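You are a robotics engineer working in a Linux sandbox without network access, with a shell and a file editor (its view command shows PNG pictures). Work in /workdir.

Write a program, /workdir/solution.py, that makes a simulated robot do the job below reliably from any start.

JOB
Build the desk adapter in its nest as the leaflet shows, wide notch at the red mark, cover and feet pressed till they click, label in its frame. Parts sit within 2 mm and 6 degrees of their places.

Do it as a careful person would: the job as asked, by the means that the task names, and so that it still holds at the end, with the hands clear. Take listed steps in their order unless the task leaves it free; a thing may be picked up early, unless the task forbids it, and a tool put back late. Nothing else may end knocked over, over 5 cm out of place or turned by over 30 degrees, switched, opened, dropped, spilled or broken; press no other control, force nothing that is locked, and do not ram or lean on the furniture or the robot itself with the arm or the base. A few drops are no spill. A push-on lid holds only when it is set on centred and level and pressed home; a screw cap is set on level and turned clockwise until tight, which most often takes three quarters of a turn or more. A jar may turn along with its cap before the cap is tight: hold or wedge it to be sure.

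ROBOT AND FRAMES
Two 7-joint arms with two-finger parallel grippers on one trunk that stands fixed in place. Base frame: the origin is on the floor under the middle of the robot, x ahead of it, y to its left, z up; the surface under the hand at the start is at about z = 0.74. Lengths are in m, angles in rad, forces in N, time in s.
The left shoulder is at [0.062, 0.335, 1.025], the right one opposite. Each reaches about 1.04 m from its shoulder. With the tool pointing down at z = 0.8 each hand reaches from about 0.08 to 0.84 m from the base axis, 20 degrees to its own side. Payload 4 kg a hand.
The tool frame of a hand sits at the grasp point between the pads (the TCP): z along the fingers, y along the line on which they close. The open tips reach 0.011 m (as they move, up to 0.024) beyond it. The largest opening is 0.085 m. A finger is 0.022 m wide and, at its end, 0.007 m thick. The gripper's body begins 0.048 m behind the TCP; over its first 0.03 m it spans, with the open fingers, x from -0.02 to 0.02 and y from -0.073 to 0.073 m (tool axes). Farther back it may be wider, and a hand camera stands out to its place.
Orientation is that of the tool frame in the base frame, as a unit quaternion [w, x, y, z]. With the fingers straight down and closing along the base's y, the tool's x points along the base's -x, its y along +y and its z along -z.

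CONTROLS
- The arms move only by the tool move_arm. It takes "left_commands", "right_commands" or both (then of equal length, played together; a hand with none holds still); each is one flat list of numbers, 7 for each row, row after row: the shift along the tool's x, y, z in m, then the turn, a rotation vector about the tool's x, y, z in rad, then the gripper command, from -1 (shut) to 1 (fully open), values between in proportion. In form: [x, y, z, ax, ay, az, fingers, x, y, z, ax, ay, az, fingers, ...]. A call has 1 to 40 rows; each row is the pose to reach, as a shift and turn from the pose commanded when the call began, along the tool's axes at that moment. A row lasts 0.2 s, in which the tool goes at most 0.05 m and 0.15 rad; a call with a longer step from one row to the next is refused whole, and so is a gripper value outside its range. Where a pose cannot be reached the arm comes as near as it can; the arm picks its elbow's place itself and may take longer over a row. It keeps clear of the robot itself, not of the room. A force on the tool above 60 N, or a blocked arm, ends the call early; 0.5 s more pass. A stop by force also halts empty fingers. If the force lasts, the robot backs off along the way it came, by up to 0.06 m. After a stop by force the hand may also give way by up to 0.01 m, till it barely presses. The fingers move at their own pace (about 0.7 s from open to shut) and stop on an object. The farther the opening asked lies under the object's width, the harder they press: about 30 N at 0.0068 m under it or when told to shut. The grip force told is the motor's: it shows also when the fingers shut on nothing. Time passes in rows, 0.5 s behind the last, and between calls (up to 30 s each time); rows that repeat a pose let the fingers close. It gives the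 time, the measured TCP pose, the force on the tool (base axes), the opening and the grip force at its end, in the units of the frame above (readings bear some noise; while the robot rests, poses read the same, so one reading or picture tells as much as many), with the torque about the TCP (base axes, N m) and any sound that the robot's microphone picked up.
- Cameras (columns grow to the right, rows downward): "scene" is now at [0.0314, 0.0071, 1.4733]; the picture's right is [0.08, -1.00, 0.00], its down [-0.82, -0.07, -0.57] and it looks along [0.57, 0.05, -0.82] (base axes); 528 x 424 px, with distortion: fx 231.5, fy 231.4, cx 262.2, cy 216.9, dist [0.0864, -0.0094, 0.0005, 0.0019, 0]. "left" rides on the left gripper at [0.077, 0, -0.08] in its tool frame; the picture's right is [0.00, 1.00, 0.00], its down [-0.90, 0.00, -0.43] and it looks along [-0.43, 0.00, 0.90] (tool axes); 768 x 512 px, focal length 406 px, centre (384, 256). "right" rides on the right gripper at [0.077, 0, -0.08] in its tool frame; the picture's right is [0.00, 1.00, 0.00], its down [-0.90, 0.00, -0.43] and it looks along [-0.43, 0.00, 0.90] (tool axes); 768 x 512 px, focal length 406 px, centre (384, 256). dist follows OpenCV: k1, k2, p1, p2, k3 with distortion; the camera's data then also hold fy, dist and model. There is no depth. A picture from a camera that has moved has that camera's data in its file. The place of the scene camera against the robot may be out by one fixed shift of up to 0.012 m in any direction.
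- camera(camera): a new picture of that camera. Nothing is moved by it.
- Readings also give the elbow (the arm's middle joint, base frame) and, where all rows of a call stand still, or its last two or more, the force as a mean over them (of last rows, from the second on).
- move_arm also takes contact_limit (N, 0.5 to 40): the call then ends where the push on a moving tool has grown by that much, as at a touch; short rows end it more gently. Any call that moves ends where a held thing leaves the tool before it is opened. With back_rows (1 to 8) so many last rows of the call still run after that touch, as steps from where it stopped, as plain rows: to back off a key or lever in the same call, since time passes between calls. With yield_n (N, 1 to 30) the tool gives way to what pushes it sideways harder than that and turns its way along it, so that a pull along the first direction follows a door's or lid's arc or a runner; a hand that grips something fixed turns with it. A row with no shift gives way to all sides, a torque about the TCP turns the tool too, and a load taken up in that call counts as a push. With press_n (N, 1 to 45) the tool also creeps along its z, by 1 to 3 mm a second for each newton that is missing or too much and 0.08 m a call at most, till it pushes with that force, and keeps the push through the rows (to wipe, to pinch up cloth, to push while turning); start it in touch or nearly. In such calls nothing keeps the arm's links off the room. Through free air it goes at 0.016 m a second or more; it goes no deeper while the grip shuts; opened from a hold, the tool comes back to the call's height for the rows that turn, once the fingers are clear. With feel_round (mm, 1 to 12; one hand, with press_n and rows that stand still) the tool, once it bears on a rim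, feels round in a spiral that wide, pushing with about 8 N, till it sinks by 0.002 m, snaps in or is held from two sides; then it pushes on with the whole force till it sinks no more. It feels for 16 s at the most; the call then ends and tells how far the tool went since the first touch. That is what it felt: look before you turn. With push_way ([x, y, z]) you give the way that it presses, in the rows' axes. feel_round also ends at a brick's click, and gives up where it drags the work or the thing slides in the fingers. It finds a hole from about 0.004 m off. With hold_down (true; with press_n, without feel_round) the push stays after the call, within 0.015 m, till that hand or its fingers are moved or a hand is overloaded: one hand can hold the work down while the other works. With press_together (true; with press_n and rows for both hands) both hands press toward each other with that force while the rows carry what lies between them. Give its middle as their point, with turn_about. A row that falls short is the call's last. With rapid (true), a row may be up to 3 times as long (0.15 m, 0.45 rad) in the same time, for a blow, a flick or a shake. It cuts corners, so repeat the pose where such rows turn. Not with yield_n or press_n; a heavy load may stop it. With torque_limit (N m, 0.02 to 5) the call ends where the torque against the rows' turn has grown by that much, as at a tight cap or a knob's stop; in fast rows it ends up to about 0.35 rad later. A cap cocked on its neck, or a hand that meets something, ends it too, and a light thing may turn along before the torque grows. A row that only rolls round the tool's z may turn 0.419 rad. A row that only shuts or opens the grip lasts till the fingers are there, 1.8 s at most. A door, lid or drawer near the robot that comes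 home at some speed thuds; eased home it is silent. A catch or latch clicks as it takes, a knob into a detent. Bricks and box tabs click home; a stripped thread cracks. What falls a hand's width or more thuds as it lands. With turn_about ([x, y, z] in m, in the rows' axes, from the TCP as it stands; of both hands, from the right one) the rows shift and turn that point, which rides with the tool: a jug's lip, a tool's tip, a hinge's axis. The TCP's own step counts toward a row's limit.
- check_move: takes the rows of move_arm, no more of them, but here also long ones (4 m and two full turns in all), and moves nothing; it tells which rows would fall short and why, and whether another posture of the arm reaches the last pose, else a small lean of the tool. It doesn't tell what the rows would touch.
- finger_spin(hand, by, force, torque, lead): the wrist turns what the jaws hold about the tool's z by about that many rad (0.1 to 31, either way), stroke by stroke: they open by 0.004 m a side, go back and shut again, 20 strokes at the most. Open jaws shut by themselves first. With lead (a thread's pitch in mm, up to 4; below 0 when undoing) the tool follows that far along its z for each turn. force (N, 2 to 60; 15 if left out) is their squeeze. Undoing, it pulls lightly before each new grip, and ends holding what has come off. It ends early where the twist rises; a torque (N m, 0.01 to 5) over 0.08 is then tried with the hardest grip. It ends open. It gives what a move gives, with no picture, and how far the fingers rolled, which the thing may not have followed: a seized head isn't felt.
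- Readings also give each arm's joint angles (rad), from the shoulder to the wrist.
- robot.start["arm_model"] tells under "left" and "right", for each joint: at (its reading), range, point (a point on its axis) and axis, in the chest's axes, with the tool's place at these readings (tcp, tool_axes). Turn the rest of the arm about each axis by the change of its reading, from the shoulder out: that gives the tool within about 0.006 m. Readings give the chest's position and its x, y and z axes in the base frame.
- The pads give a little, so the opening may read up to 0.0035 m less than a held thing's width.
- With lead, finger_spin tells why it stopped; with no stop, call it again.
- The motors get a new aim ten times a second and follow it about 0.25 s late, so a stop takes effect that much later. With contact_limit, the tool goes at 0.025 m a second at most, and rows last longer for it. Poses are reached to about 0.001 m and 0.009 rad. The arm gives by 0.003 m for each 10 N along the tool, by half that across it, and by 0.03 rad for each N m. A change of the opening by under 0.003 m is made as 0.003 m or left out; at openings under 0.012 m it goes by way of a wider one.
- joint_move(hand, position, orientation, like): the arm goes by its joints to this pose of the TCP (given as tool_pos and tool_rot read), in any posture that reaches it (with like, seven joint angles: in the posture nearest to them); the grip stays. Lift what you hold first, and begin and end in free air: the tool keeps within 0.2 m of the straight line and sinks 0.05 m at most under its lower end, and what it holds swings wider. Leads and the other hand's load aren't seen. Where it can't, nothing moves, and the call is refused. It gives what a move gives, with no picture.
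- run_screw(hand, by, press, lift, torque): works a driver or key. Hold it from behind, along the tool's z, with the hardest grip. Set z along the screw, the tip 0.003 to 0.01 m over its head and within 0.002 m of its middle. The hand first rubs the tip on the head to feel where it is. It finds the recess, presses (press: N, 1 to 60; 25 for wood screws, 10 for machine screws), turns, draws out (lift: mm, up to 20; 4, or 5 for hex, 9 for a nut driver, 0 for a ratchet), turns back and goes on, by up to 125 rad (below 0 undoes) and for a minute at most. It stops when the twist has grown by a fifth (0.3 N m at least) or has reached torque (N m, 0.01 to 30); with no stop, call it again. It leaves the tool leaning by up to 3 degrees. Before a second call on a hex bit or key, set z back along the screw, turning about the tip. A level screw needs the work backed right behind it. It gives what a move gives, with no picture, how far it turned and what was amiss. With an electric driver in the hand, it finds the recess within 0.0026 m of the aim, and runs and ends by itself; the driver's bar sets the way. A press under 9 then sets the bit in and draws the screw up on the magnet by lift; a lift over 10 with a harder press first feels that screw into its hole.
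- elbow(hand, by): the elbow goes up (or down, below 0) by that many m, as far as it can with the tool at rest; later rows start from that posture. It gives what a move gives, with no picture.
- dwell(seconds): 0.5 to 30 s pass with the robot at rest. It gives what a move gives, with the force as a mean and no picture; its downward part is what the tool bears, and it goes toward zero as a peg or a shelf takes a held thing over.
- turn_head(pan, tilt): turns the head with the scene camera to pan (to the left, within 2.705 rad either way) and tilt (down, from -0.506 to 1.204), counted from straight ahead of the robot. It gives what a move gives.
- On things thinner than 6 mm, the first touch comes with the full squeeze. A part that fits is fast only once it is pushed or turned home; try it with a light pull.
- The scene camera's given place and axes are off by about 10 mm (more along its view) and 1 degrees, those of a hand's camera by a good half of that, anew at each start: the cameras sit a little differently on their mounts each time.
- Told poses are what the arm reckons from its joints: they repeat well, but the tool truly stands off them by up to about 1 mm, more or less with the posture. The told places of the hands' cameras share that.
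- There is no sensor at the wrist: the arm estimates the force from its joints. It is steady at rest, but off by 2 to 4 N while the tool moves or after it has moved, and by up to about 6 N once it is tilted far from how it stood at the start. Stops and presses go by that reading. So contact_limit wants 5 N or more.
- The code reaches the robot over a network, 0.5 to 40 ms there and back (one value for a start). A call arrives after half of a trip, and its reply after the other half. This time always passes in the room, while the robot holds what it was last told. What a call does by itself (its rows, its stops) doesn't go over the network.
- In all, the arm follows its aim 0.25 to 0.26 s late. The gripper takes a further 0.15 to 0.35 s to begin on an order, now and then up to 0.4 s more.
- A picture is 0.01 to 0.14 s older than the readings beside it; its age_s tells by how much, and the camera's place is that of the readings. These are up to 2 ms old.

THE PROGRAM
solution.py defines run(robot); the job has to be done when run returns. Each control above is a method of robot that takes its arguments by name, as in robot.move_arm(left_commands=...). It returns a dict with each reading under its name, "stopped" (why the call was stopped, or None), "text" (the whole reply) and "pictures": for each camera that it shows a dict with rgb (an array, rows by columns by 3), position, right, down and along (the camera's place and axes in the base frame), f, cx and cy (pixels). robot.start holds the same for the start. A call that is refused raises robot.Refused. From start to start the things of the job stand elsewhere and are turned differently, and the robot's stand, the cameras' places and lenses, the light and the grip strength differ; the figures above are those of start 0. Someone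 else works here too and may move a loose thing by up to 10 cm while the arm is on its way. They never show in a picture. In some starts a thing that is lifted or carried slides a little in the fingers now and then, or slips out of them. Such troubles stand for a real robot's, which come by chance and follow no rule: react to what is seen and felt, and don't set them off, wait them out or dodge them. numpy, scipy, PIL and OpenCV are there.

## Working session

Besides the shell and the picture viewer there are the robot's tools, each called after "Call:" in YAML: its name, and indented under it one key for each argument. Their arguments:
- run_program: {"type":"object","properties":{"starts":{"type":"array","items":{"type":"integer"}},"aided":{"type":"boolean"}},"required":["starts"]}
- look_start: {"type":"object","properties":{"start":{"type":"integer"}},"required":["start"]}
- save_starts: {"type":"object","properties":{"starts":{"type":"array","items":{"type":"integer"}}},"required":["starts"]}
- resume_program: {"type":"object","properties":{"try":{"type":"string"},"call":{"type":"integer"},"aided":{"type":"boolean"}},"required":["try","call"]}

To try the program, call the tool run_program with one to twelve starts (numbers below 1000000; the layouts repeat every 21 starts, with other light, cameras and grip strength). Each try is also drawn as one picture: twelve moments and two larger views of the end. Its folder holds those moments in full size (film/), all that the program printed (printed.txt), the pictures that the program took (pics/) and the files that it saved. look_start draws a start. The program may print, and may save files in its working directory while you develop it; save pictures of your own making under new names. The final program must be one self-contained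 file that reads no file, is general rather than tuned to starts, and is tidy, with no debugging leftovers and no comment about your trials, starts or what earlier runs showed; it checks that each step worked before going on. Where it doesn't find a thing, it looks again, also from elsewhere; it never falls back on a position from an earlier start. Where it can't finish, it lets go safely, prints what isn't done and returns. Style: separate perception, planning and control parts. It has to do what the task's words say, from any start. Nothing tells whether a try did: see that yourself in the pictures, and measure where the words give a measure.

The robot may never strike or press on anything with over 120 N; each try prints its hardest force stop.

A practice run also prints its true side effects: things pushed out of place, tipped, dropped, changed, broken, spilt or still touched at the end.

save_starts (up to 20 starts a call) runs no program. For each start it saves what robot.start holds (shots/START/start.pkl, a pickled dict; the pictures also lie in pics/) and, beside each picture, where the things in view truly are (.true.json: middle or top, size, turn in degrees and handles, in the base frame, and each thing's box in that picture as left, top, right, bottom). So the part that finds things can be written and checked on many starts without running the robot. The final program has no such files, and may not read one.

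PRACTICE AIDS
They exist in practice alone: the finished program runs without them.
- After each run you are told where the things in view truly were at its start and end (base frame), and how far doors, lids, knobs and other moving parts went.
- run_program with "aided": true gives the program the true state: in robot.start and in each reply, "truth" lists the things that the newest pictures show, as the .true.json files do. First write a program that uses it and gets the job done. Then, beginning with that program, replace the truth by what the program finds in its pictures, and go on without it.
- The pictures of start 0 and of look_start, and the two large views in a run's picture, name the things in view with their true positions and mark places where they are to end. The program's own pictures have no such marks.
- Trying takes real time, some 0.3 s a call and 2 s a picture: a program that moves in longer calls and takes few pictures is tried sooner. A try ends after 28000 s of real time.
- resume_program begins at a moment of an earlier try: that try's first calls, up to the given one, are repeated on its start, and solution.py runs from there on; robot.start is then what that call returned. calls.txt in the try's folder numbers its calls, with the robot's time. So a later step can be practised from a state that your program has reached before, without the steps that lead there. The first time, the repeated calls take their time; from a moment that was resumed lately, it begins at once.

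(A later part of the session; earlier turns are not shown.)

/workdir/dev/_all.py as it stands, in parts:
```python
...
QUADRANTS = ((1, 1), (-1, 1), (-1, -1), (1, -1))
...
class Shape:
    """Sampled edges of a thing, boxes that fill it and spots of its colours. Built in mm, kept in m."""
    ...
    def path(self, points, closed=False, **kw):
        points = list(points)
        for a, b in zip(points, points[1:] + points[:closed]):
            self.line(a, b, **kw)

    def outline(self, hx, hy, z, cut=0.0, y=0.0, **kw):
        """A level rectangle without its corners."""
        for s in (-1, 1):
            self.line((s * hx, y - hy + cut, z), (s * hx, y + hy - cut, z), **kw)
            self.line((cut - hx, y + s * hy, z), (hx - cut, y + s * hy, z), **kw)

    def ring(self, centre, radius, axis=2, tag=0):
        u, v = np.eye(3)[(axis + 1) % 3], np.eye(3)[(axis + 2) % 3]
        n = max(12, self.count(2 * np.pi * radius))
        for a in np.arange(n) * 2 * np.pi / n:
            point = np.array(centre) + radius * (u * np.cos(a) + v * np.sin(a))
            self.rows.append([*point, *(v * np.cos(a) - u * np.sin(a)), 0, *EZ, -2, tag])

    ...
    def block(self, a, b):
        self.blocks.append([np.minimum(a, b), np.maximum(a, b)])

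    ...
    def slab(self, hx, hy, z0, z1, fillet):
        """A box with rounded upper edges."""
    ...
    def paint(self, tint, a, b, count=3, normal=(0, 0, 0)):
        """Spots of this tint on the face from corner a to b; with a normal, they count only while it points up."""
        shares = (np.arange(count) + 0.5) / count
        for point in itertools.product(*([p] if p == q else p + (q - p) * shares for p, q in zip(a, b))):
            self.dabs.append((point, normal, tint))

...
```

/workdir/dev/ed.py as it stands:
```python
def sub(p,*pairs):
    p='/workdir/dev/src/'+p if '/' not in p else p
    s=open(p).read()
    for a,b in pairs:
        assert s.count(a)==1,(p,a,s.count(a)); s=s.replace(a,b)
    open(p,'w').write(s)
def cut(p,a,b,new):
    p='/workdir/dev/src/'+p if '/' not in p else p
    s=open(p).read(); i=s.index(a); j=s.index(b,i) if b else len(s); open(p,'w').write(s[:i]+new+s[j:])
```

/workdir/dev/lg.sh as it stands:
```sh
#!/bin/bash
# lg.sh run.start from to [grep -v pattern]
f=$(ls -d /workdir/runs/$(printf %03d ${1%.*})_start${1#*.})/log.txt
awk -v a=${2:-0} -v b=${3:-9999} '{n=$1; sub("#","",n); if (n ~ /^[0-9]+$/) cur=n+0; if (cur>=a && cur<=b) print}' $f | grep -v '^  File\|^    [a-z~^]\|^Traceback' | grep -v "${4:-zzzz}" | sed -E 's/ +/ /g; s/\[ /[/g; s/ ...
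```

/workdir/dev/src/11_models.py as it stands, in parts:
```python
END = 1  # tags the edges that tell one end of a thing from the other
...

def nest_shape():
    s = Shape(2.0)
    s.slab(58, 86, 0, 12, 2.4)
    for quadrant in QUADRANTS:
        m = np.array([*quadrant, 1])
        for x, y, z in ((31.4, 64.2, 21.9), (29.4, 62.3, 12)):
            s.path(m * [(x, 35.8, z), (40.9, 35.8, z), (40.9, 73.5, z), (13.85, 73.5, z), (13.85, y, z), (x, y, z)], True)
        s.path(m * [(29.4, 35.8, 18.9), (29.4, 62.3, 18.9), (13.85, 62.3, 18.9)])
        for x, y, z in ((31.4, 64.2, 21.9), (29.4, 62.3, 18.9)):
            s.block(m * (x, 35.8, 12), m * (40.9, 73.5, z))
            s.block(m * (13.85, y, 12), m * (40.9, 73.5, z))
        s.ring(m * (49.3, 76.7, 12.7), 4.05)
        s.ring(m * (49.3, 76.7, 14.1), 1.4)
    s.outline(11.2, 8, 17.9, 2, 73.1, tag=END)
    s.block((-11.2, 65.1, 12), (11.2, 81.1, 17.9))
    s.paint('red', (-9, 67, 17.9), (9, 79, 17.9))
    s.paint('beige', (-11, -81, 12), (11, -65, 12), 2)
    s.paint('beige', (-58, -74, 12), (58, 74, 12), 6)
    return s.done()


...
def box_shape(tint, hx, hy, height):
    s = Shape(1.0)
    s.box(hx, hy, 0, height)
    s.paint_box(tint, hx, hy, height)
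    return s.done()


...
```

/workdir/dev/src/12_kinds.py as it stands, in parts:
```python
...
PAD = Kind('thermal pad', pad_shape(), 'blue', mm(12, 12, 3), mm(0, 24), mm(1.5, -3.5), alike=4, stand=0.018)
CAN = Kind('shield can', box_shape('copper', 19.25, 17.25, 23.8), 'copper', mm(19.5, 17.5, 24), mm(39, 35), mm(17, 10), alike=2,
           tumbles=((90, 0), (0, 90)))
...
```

```bash
cd /workdir/dev; cp -r src src_c6; python - <<'E'
from ed import *
cut('11_models.py','def nest_shape','    s.paint(\'red\'','''def nest_shape():
    s = Shape(2.0)
    s.slab(58.15, 86.2, 0, 12, 2.4)
    for quadrant in QUADRANTS:
        m = np.array([*quadrant, 1])
        for x, y, z in ((31.5, 64.45, 22), (29.5, 62.5, 12)):
            s.path(m * [(x, 35.9, z), (41.05, 35.9, z), (41.05, 73.75, z), (13.9, 73.75, z), (13.9, y, z), (x, y, z)], True)
        s.path(m * [(29.5, 35.9, 19), (29.5, 62.5, 19), (13.9, 62.5, 19)])
        for x, y, z in ((31.5, 64.45, 22), (29.5, 62.5, 19)):
            s.block(m * (x, 35.9, 12), m * (41.05, 73.75, z))
            s.block(m * (13.9, y, 12), m * (41.05, 73.75, z))
        s.ring(m * (49.5, 77, 12.7), 4.05)
        s.ring(m * (49.5, 77, 14.1), 1.4)
    s.outline(11.25, 8, 18, 2, 73.35, tag=END)
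    s.block((-11.25, 65.35, 12), (11.25, 81.35, 18))
''')
sub('12_kinds.py',("box_shape('copper', 19.25, 17.25, 23.8)","box_shape('copper', 19.35, 17.35, 24)"))
E
time python t13.py 25.1 25.3 25.4 25.11 25.17 25.20 17.0 17.2 17.10 17.14
```

```text
('circuit board', 'x') 30 z 0.32 +- 0.28
('circuit board', 'y+') 24 z -0.03 +- 0.37
('circuit board', 'y-') 9 z 0.04 +- 0.37
('cover', 'x') 18 z -0.05 +- 0.40
('cover', 'y+') 33 z -0.21 +- 0.13
('cover', 'y-') 8 z -0.31 +- 0.22
('lower shell', 'x') 39 z -0.01 +- 0.13
('lower shell', 'y+') 44 z -0.08 +- 0.13
('lower shell', 'y-') 12 z -0.08 +- 0.20
('nest', 'x') 68 z -0.36 +- 0.66
('nest', 'y+') 97 z -0.07 +- 0.52
('nest', 'y-') 47 z -0.14 +- 0.93
('shield can', 'x') 6 z 0.09 +- 0.21
('shield channel', 'x') 39 z -0.23 +- 0.28
('shield channel', 'y+') 34 z -0.16 +- 0.20
('shield channel', 'y-') 9 z -0.17 +- 0.08
real	0m27.106s
user	0m44.990s
sys	0m1.977s
```

```bash
cd /workdir/dev; W=160 ./lg.sh 25.1 290 470 'TANGLED' | head -120
```

```text
 291 476 probe True F [0.9 0. 0.8] end [2.2 -1.7 0.8]
 294 479 held m0.5 [-0.7 0.1 -0.3 0.0 0.1 0.0] marks 66
 295 480 pick True w 12.4 foot [792.0 -24.2 755.6] y-70 t0 s0.8 m0.07
 297 483 miss [0.0 2.4 17.8 0.6 -0.1 -0.] lag [-2.2 1.0 -0.0] k0.97
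 299 484 miss [0.2 -1.1 9.4 -0.0 0.1 -0.] lag [-1.4 0.3 -0.3] k0.88
 #300 {'contact_limit': 7}  touch
 300 487 probe False F [0.8 -1.6 1.] end [2.1 -0.4 4.9]
 301 487 miss [-0.6 0.2 2.8 0.0 0.1 0.] lag [0.3 -0.2 0.1] k0.85
 #303 {'press_n': 25, 'feel_round': 2.5}   [0.0013, -0.0038, 0.0004]
 305 509 set_in True click False
 307 511 inspect False [0.5 1.1 -0.4 0.0 -0. -0.] m0.4 free [1.2 2.2 0.4 4.6 -2.9 0.0] m0.5 tint 0.73/16
 309 514 inspect False [2.5 2.9 3.4 4.0 -8.8 0.] m0.3 free [2.8 4.1 6.5 5.8 -10.5 0.7] m0.3 tint 0.15/16
 312 521 inspect False [2.1 2.5 0.5 5.9 -7.0 -0.] m0.3 free [2.1 2.4 0.4 5.6 -7.5 0.1] m0.3 tint 0.27/16
 314 523 close True foot [687.3 57.8 740.2] y2 t0 s0.9 m0.13
 314 523 plan ('left', 'final', 'lean 15/15 roll -0 head -45 open 16')
 319 536 probe True F [0.6 -1.6 1.4] end [-1.1 -0.6 -0.1]
 321 537 held m0.5 [0.4 0.1 0.2 0. 0.0 0.] marks 66
 322 538 pick True w 12.4 foot [688.8 56.6 754.8] y-179 t0 s0.9 m0.13
 324 541 miss [0.3 -1.4 20.6 -0.0 0.1 -0.] lag [0.5 0.3 -0.6] k0.86
 326 542 miss [-0.2 -0.0 9.4 -0.0 0.0 0.] lag [0.3 0.0 0.3] k0.83
 #327 {'contact_limit': 7}  touch
 327 544 probe False F [1.4 -1.1 0.4] end [-0.9 -0.3 4.1]
 328 544 miss [0.4 -0.3 1.9 0. 0.0 -0.] lag [-0.0 0.0 -0.2] k0.86
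 #329 {'press_n': 25} heard: snap
 331 551 set_in True click True
 333 552 inspect False [0. 0. 0. -0. -0. -0.] m0.0 free [0. 0. 0. -0. -0. -0.] m0.0 tint -1.00/0
 335 556 inspect False [0.6 -0.9 0.6 -0. -0. 0.] m0.7 free [0.7 -1.0 0.6 -0.4 -0.7 2.2] m0.7 tint 1.00/2
 338 563 inspect True [0.5 -0.9 0.5 -0. -0. 0.] m0.7 free [0.5 -1.0 0.5 -0.3 -0.1 -0.0] m0.7 tint 1.00/3
 338 563 === STEP 9 rubber foot
 340 566 close True foot [770.2 -69.1 739.9] y0 t0 s0.8 m0.07
 340 566 plan ('right', 'final', 'lean 15/15 roll -0 head -0 open 16')
 345 578 probe True F [-2. -1.2 0.9] end [-0.1 0.0 0.1]
 347 579 held m0.5 [-0.4 0.1 -0.4 -0.0 0.0 -0.0] marks 64
 348 580 pick True w 12.4 foot [769.5 -68.9 755.6] y-92 t0 s0.8 m0.07
 350 582 miss [1.5 -0.2 16.5 0.1 0.1 0.] lag [0.2 0.7 -0.7] k0.98
 352 584 miss [-0.3 0.2 10.3 -0.0 0.1 -0.] lag [0.2 0.6 0.0] k0.97
 353 586 probe True F [-3. -2.1 5.4] end [-0.8 -0.0 3.1]
 354 586 miss [-0.5 -0.7 0.6 0.0 0.1 -0.] lag [0.7 0.3 -3.0] k0.91
 #355 {'press_n': 25} heard: snap
 357 592 set_in True click True
 359 594 inspect True [-0.8 -0.8 1.0 0.0 0.0 0.] m0.8 free [-0.9 -0.3 2.4 0.6 0.8 -1.2] m0.8 tint 1.00/16
 359 594 === STEP 10 rubber foot
 361 598 close True foot [781.1 29.4 740.1] y-2 t0 s0.8 m0.16
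 361 598 plan ('left', 'final', 'lean 15/15 roll -0 head -68 open 16')
 366 610 probe True F [1.6 -0.6 1.2] end [-0.9 0.6 0.3]
 368 611 held m0.5 [-0.4 -0. 0.0 -0.0 0.3 -0.0] marks 65
 369 612 pick True w 12.4 foot [781.9 27.6 755.8] y-115 t1 s0.8 m0.16
 371 615 miss [0.8 -0.8 19.7 -0.2 -0.0 -0.] lag [1.0 0.4 -0.9] k0.95
 373 616 miss [-0.3 0.3 9.7 -0.2 -0.0 0.] lag [0.2 0.8 -0.4] k0.94
 #374 {'contact_limit': 7}  touch
 374 619 probe False F [2.2 -0.8 1.2] end [-0.3 -0.9 4.5]
 375 619 miss [-0.0 0.2 1.8 0.2 -0.1 -0.] lag [0.2 -0.1 0.1] k0.86
 #376 {'press_n': 25} heard: snap
 378 625 set_in True click True
 380 626 inspect True [0.1 0.2 0.6 0. 0. -0.] m0.8 free [0.0 0.5 1.6 0.2 0.3 -0.2] m0.8 tint 0.94/16
 380 626 === STEP 11 rubber foot
 382 630 close True foot [708.7 -34.7 788.4] y-106 t9 s0.7 m1.00
 382 630 plan ('left', 'final', 'lean 14/8 roll 7 head 0 open 16')
 386 643 probe True F [2. -1.3 0.2] end [-0.1 0.0 -0.2]
 389 647 pick False w 11.2 foot [711.0 -35.8 788.5] y-116 t9 s0.7 m1.00
 391 652 close True foot [709.5 -33.5 788.5] y-108 t9 s0.7 m1.00
 391 652 plan ('right', 'final', 'lean -1/8 roll 3 head 0 open 16')
 396 667 probe True F [0.7 -2.1 0.7] end [2.6 -1.1 -0.8]
 398 668 held m0.5 [-0.3 -0.1 -0.1 -0.0 -0.0 -0.] marks 67
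 399 670 pick True w 12.8 foot [710.5 -33.6 803.9] y13 t9 s0.7 m1.00
 #400 {} heard: pop |  the held thing left the tool
 400 672 SLIP foot [642.0 -35.3 819.0] y-60 t4 s0.7 m1.00
 403 676 ABOUT True foot [805.2 -68.5 746.4] y-107 t90 s0.9 m0.15
 408 692 close True foot [804.6 -68.0 746.6] y-107 t90 s0.8 m0.10
 408 692 plan ('right', 'relay', 'lean 20/-28 roll -0 head 45 open 16')
 413 706 probe True F [-0.3 0.4 -0.2] end [-1.0 0.4 0.3]
 415 708 held m0.6 [-0.2 -0.0 0.1 -0. 0.1 0.] marks 92
 416 709 pick True w 12.4 foot [805.3 -68.3 761.6] y-107 t90 s0.8 m0.10
 #417 {}  the held thing left the tool
 417 710 SLIP foot [774.4 -67.4 819.5] y-99 t87 s0.8 m0.10
 420 713 ABOUT True foot [807.9 -70.4 746.4] y49 t90 s0.8 m0.12
 434 738 survey nest [660.3 -14.5 739.7] y-90 t0 s0.8 m0.25; feeder [595.3 275.9 738.7] y-91 t0 s0.8 m0.12; foot [807.9 -70.4 746.4] y49 t90 s0.8 m0.12
 439 752 close True foot [807.0 -70.2 746.5] y48 t90 s0.8 m0.11
 439 752 plan ('RAKE', 'right', array([0.8 , -0.08, 0.7]), array([0.72, -0.11, 0.7]))
 442 769 probe True F [-0.1 -0.4 0.1] end [-0.9 0.3 0.1]
 #443 {'contact_limit': 10}  touch
 443 772 probe False F [-0.6 -1.1 -0.3] end [35.5 7.2 5.4]
 447 776 ABOUT False foot [812.7 -75. 740.0] y7 t0 s0.7 m1.00
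 449 782 close True foot [808.0 -69.8 746.4] y49 t90 s0.7 m0.14
 449 782 plan ('RAKE', 'right', array([0.8 , -0.08, 0.7]), array([0.72, -0.11, 0.7]))
 452 800 probe True F [-0.7 -1.5 1.3] end [-0.1 -0.5 0.0]
 #453 {'contact_limit': 10}  touch
 453 804 probe False F [-0.3 -1.5 -0.2] end [22.5 -1.2 4.5]
 457 809 ABOUT False foot [812.5 -74.5 740.0] y-0 t0 s0.7 m1.00
 459 814 close True foot [807.7 -70.4 746.4] y49 t90 s0.7 m0.12
 459 814 plan ('RAKE', 'right', array([0.8 , -0.08, 0.7]), array([0.72, -0.11, 0.7]))
 462 833 probe True F [-1. -0.5 1.5] end [0.4 1. -0.0]
 #463 {'contact_limit': 10}  touch
 463 837 probe False F [0.7 -0.8 0.] end [19.9 -1.2 3.1]
 467 841 ABOUT False foot [812.6 -74.8 740.0] y5 t0 s0.7 m1.00
 469 846 close True foot [807.9 -69.9 746.4] y52 t90 s0.7 m0.09
 469 846 plan ('RAKE', 'right', array([0.8 , -0.08, 0.7]), array([0.72, -0.11, 0.7]))
```

```bash
cd /workdir/dev; W=150 ./lg.sh 25.3 0 9999 'TANGLED' | awk '/STEP 5/{f=1} f' | head -24; echo; W=150 ./lg.sh 25.17 0 9999 'TANGLED' | awk '/STEP 5/{f=1} f' | head -60; grep -h "SLIP\|SLID" /workdir/runs/02[45]*/log.txt /workdir/runs/01[67]*/log.txt | grep SLIP | cut -c1-80
```

```text
 164 273 === STEP 5 thermal pad
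 166 275 close True pad [664.5 248.9 757.6] y-7 t0 s0.9 m1.00
 166 275 plan ('left', 'final', 'lean 0/-0 roll -0 head -90 open 16')
 170 281 probe True F [0.3 1.1 0.7] end [-0.7 -0.7 -1.1]
 172 282 held m0.9 [-0.5 0. -0.9 0.0 -0.5 -0.0] marks 44
 173 284 pick True w 24.1 pad [665.0 248.5 771.0] y83 t0 s0.9 m1.00
 #174 {}  the held thing left the tool
 174 288 SLIP pad [661.6 129.7 792.6] y-43 t1 s0.9 m1.00
 179 293 ABOUT True pad [674.9 131.9 751.0] y31 t2 s0.9 m1.00
 184 304 close True pad [675.1 131.9 751.2] y30 t2 s0.9 m1.00
 184 304 plan None
 188 330 close True pad [674.9 131.5 751.4] y31 t2 s0.8 m1.00
 188 330 plan None
 201 368 survey nest [661.1 85.6 740.2] y-90 t0 s0.8 m0.22; feeder [529.7 356.9 739.5] y-80 t0 s0.8 m0.08; can [475.9 46.0 740.0] y19 t0 s0.8 m0.33; f
 206 381 close True pad [674.3 131.5 751.5] y31 t2 s0.8 m1.00
 206 381 plan None
 211 413 close True pad [674.9 132.1 751.6] y31 t2 s0.9 m1.00
 211 413 plan None
 215 439 close True pad [675.0 131.1 751.7] y31 t2 s0.8 m1.00
 215 439 plan None
 220 471 close True pad [675.2 132.2 751.9] y31 t2 s0.9 m1.00
 220 471 plan None
 231 507 survey nest [661.1 85.6 740.2] y-90 t0 s0.8 m0.22; feeder [529.7 356.9 739.5] y-80 t0 s0.8 m0.08; can [475.9 46.0 740.0] y19 t0 s0.8 m0.33; f
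 236 519 close True pad [674.8 131.4 751.6] y31 t2 s0.7 m1.00

 147 242 === STEP 5 thermal pad
 149 244 close True pad [725.3 150.7 757.6] y5 t0 s0.9 m1.00
 149 244 plan ('left', 'final', 'lean 0/-0 roll -0 head -90 open 16')
 153 248 probe True F [0.4 -0.9 0.9] end [-0.5 -1.2 1.5]
 155 250 held m0.8 [-0.0 0. -0.2 0.1 -0.1 -0.1] marks 44
 156 251 pick True w 24.1 pad [725.1 150.9 772.7] y5 t0 s0.9 m1.00
 158 255 miss [1.0 -0.6 19.1 0.5 0.2 -0.1] lag [1.4 1.1 -1.9] k1.00
 160 256 miss [-0.2 -0.0 9.1 -0. 0.1 -0.5] lag [1.3 0.8 -1.8] k0.89
 161 258 probe False F [-1.4 1.4 5.9] end [-0.7 -1.1 5.3]
 162 258 miss [0.1 0.5 1.7 0.0 -0.2 -0.] lag [0.1 -0.1 -0.4] k0.73
 164 259 miss [-1.1 0.5 0.1 -0.0 -0.2 -0.0] lag [0.0 -0.0 2.5] k0.77
 166 262 set_in False click False
 166 262 ASIDE
 170 273 probe True F [-0.2 1. 1.2] end [0.4 -0.1 1.1]
 174 278 close True pad [481.3 14.1 739.5] y1 t0 s0.8 m1.00
 174 278 plan ('RAKE', 'left', array([0.47, 0.02, 0.7]), array([0.38, 0.03, 0.7]))
 177 306 probe True F [-2. 1.3 1.1] end [-0.6 -0.2 0.1]
 178 310 probe True F [0. 1.2 0.7] end [-0.1 -0.5 0.5]
 182 314 ABOUT False pad [483.5 13.7 758.1] y1 t0 s0.7 m1.00
 184 316 close True pad [486.9 13.1 758.0] y0 t0 s0.7 m1.00
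 184 316 plan ('left', 'final', 'lean -0/0 roll -0 head -90 open 16')
 188 320 probe True F [-1.4 0.4 0.4] end [0.2 -0.4 0.5]
 191 324 pick False w 23.1 pad [490.5 12.7 758.0] y1 t0 s0.7 m1.00
 204 343 survey nest [659.7 34.2 739.6] y-90 t0 s0.8 m0.24; feeder [520.6 307.2 739.6] y-12 t0 s0.6 m0.04; cover [456.7 90.1 739.2] y-75 t0 s0.8 m0.00
 210 350 ABOUT False pad [481.0 17.8 758.0] y1 t0 s0.6 m1.00
 210 350 close False pad [488.1 6.8 757.8] y2 t0 s0.3 m1.00
 212 352 close True pad [486.2 17.7 757.9] y1 t0 s0.7 m1.00
 212 352 plan ('left', 'final', 'lean 0/0 roll -0 head -90 open 16')
 217 361 probe True F [-0.7 0.4 0.7] end [-0.1 -0.3 0.2]
 220 365 pick False w 23.1 pad [490.2 13.4 757.8] y1 t0 s0.7 m1.00
 222 367 close True pad [489.6 12.8 757.8] y0 t0 s0.7 m1.00
 222 367 plan ('left', 'final', 'lean 0/0 roll -0 head -90 open 16')
 226 372 probe True F [0.5 0.4 1.2] end [-0.2 -0.6 0.9]
 229 376 pick False w 22.7 pad [489.9 12.7 757.8] y1 t0 s0.7 m1.00
 231 377 close True pad [487.6 12.9 757.8] y0 t0 s0.7 m1.00
 231 377 plan ('left', 'final', 'lean 0/0 roll -0 head -90 open 16')
 235 381 probe True F [0.5 0.6 1.2] end [-0.5 -0.3 0.3]
 239 386 pick False w 23.1 pad [492.2 12.8 757.8] y-0 t0 s0.7 m1.00
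 241 388 close True pad [488. 12.8 757.8] y1 t0 s0.7 m1.00
 241 388 plan ('left', 'final', 'lean 0/0 roll -0 head -90 open 16')
 245 392 probe True F [-0.3 0.9 0.7] end [0.1 -0.5 0.6]
 248 396 pick False w 22.7 pad [490.8 12.9 757.8] y0 t0 s0.7 m1.00
 259 412 survey nest [659.7 34.2 739.6] y-90 t0 s0.8 m0.24; feeder [520.6 307.2 739.6] y-12 t0 s0.6 m0.04; can [796.5 -64.3 740.1] y-166 t0 s0.9 m0.13
 261 417 close True pad [489.4 13.1 757.6] y0 t0 s0.7 m1.00
 261 417 plan ('left', 'final', 'lean 0/0 roll -0 head -90 open 16')
 266 426 probe True F [-0.6 1.4 -0.1] end [0.0 -0.2 0.8]
 269 431 pick False w 23.1 pad [489.7 12.7 757.6] y0 t0 s0.7 m1.00
 271 433 close True pad [487.7 12.7 757.5] y0 t0 s0.7 m1.00
 271 433 plan ('left', 'final', 'lean 0/0 roll -0 head -90 open 16')
 275 437 probe True F [-0.3 0.9 0.5] end [-0.9 -0.5 0.2]
 279 442 pick False w 23.1 pad [492.1 12.8 757.5] y1 t0 s0.7 m1.00
 281 443 close True pad [487.6 12.7 757.5] y1 t0 s0.7 m1.00
 281 443 plan ('left', 'final', 'lean 0/0 roll -0 head -90 open 16')
 285 447 probe True F [0.6 -0.2 1.2] end [-0.0 -0.6 -0.3]
 288 451 pick False w 22.7 pad [492.2 13.1 757.6] y1 t0 s0.7 m1.00
 290 453 close True pad [487.5 12.7 757.6] y1 t0 s0.7 m1.00
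 290 453 plan ('left', 'final', 'lean 0/0 roll -0 head -90 open 16')
 294 457 probe True F [-0.9 0.2 0.] end [0.2 -0.6 0.3]
 297 462 pick False w 22.7 pad [490.4 12.9 757.6] y0 t0 s0.7 m1.00
 310 480 survey nest [659.7 34.2 739.6] y-90 t0 s0.8 m0.24; feeder [523.7 306.4 739.3] y-13 t0 s0.6 m0.04; can [796.5 -64.3 740.1] y-166 t0 s0.9 m0.13
 122   217 SLIP inlet [589.83 -69.04 799.24] y150 t6 s0.83 m0.17
 400   672 SLIP foot [642.07 -35.3  819.04] y-60 t4 s0.71 m1.00
 417   710 SLIP foot [774.45 -67.4  819.56] y-99 t87 s0.80 m0.10
  24    67 SLIP shell [495.97 -55.29 785.54] y17 t2 s0.85 m0.11
 443   730 SLIP foot [588.88  64.55 763.45] y-137 t180 s0.72 m0.06
 174   288 SLIP pad [661.66 129.78 792.62] y-43 t1 s0.91 m1.00
 201   323 SLIP foot [660.03 -35.45 792.5 ] y23 t0 s0.89 m0.26
 304   480 SLIP foot [746.26 116.53 754.92] y-93 t0 s0.89 m0.10
  26    76 SLIP shell [ 773.65 -168.23  798.63] y-151 t8 s0.86 m0.13
```

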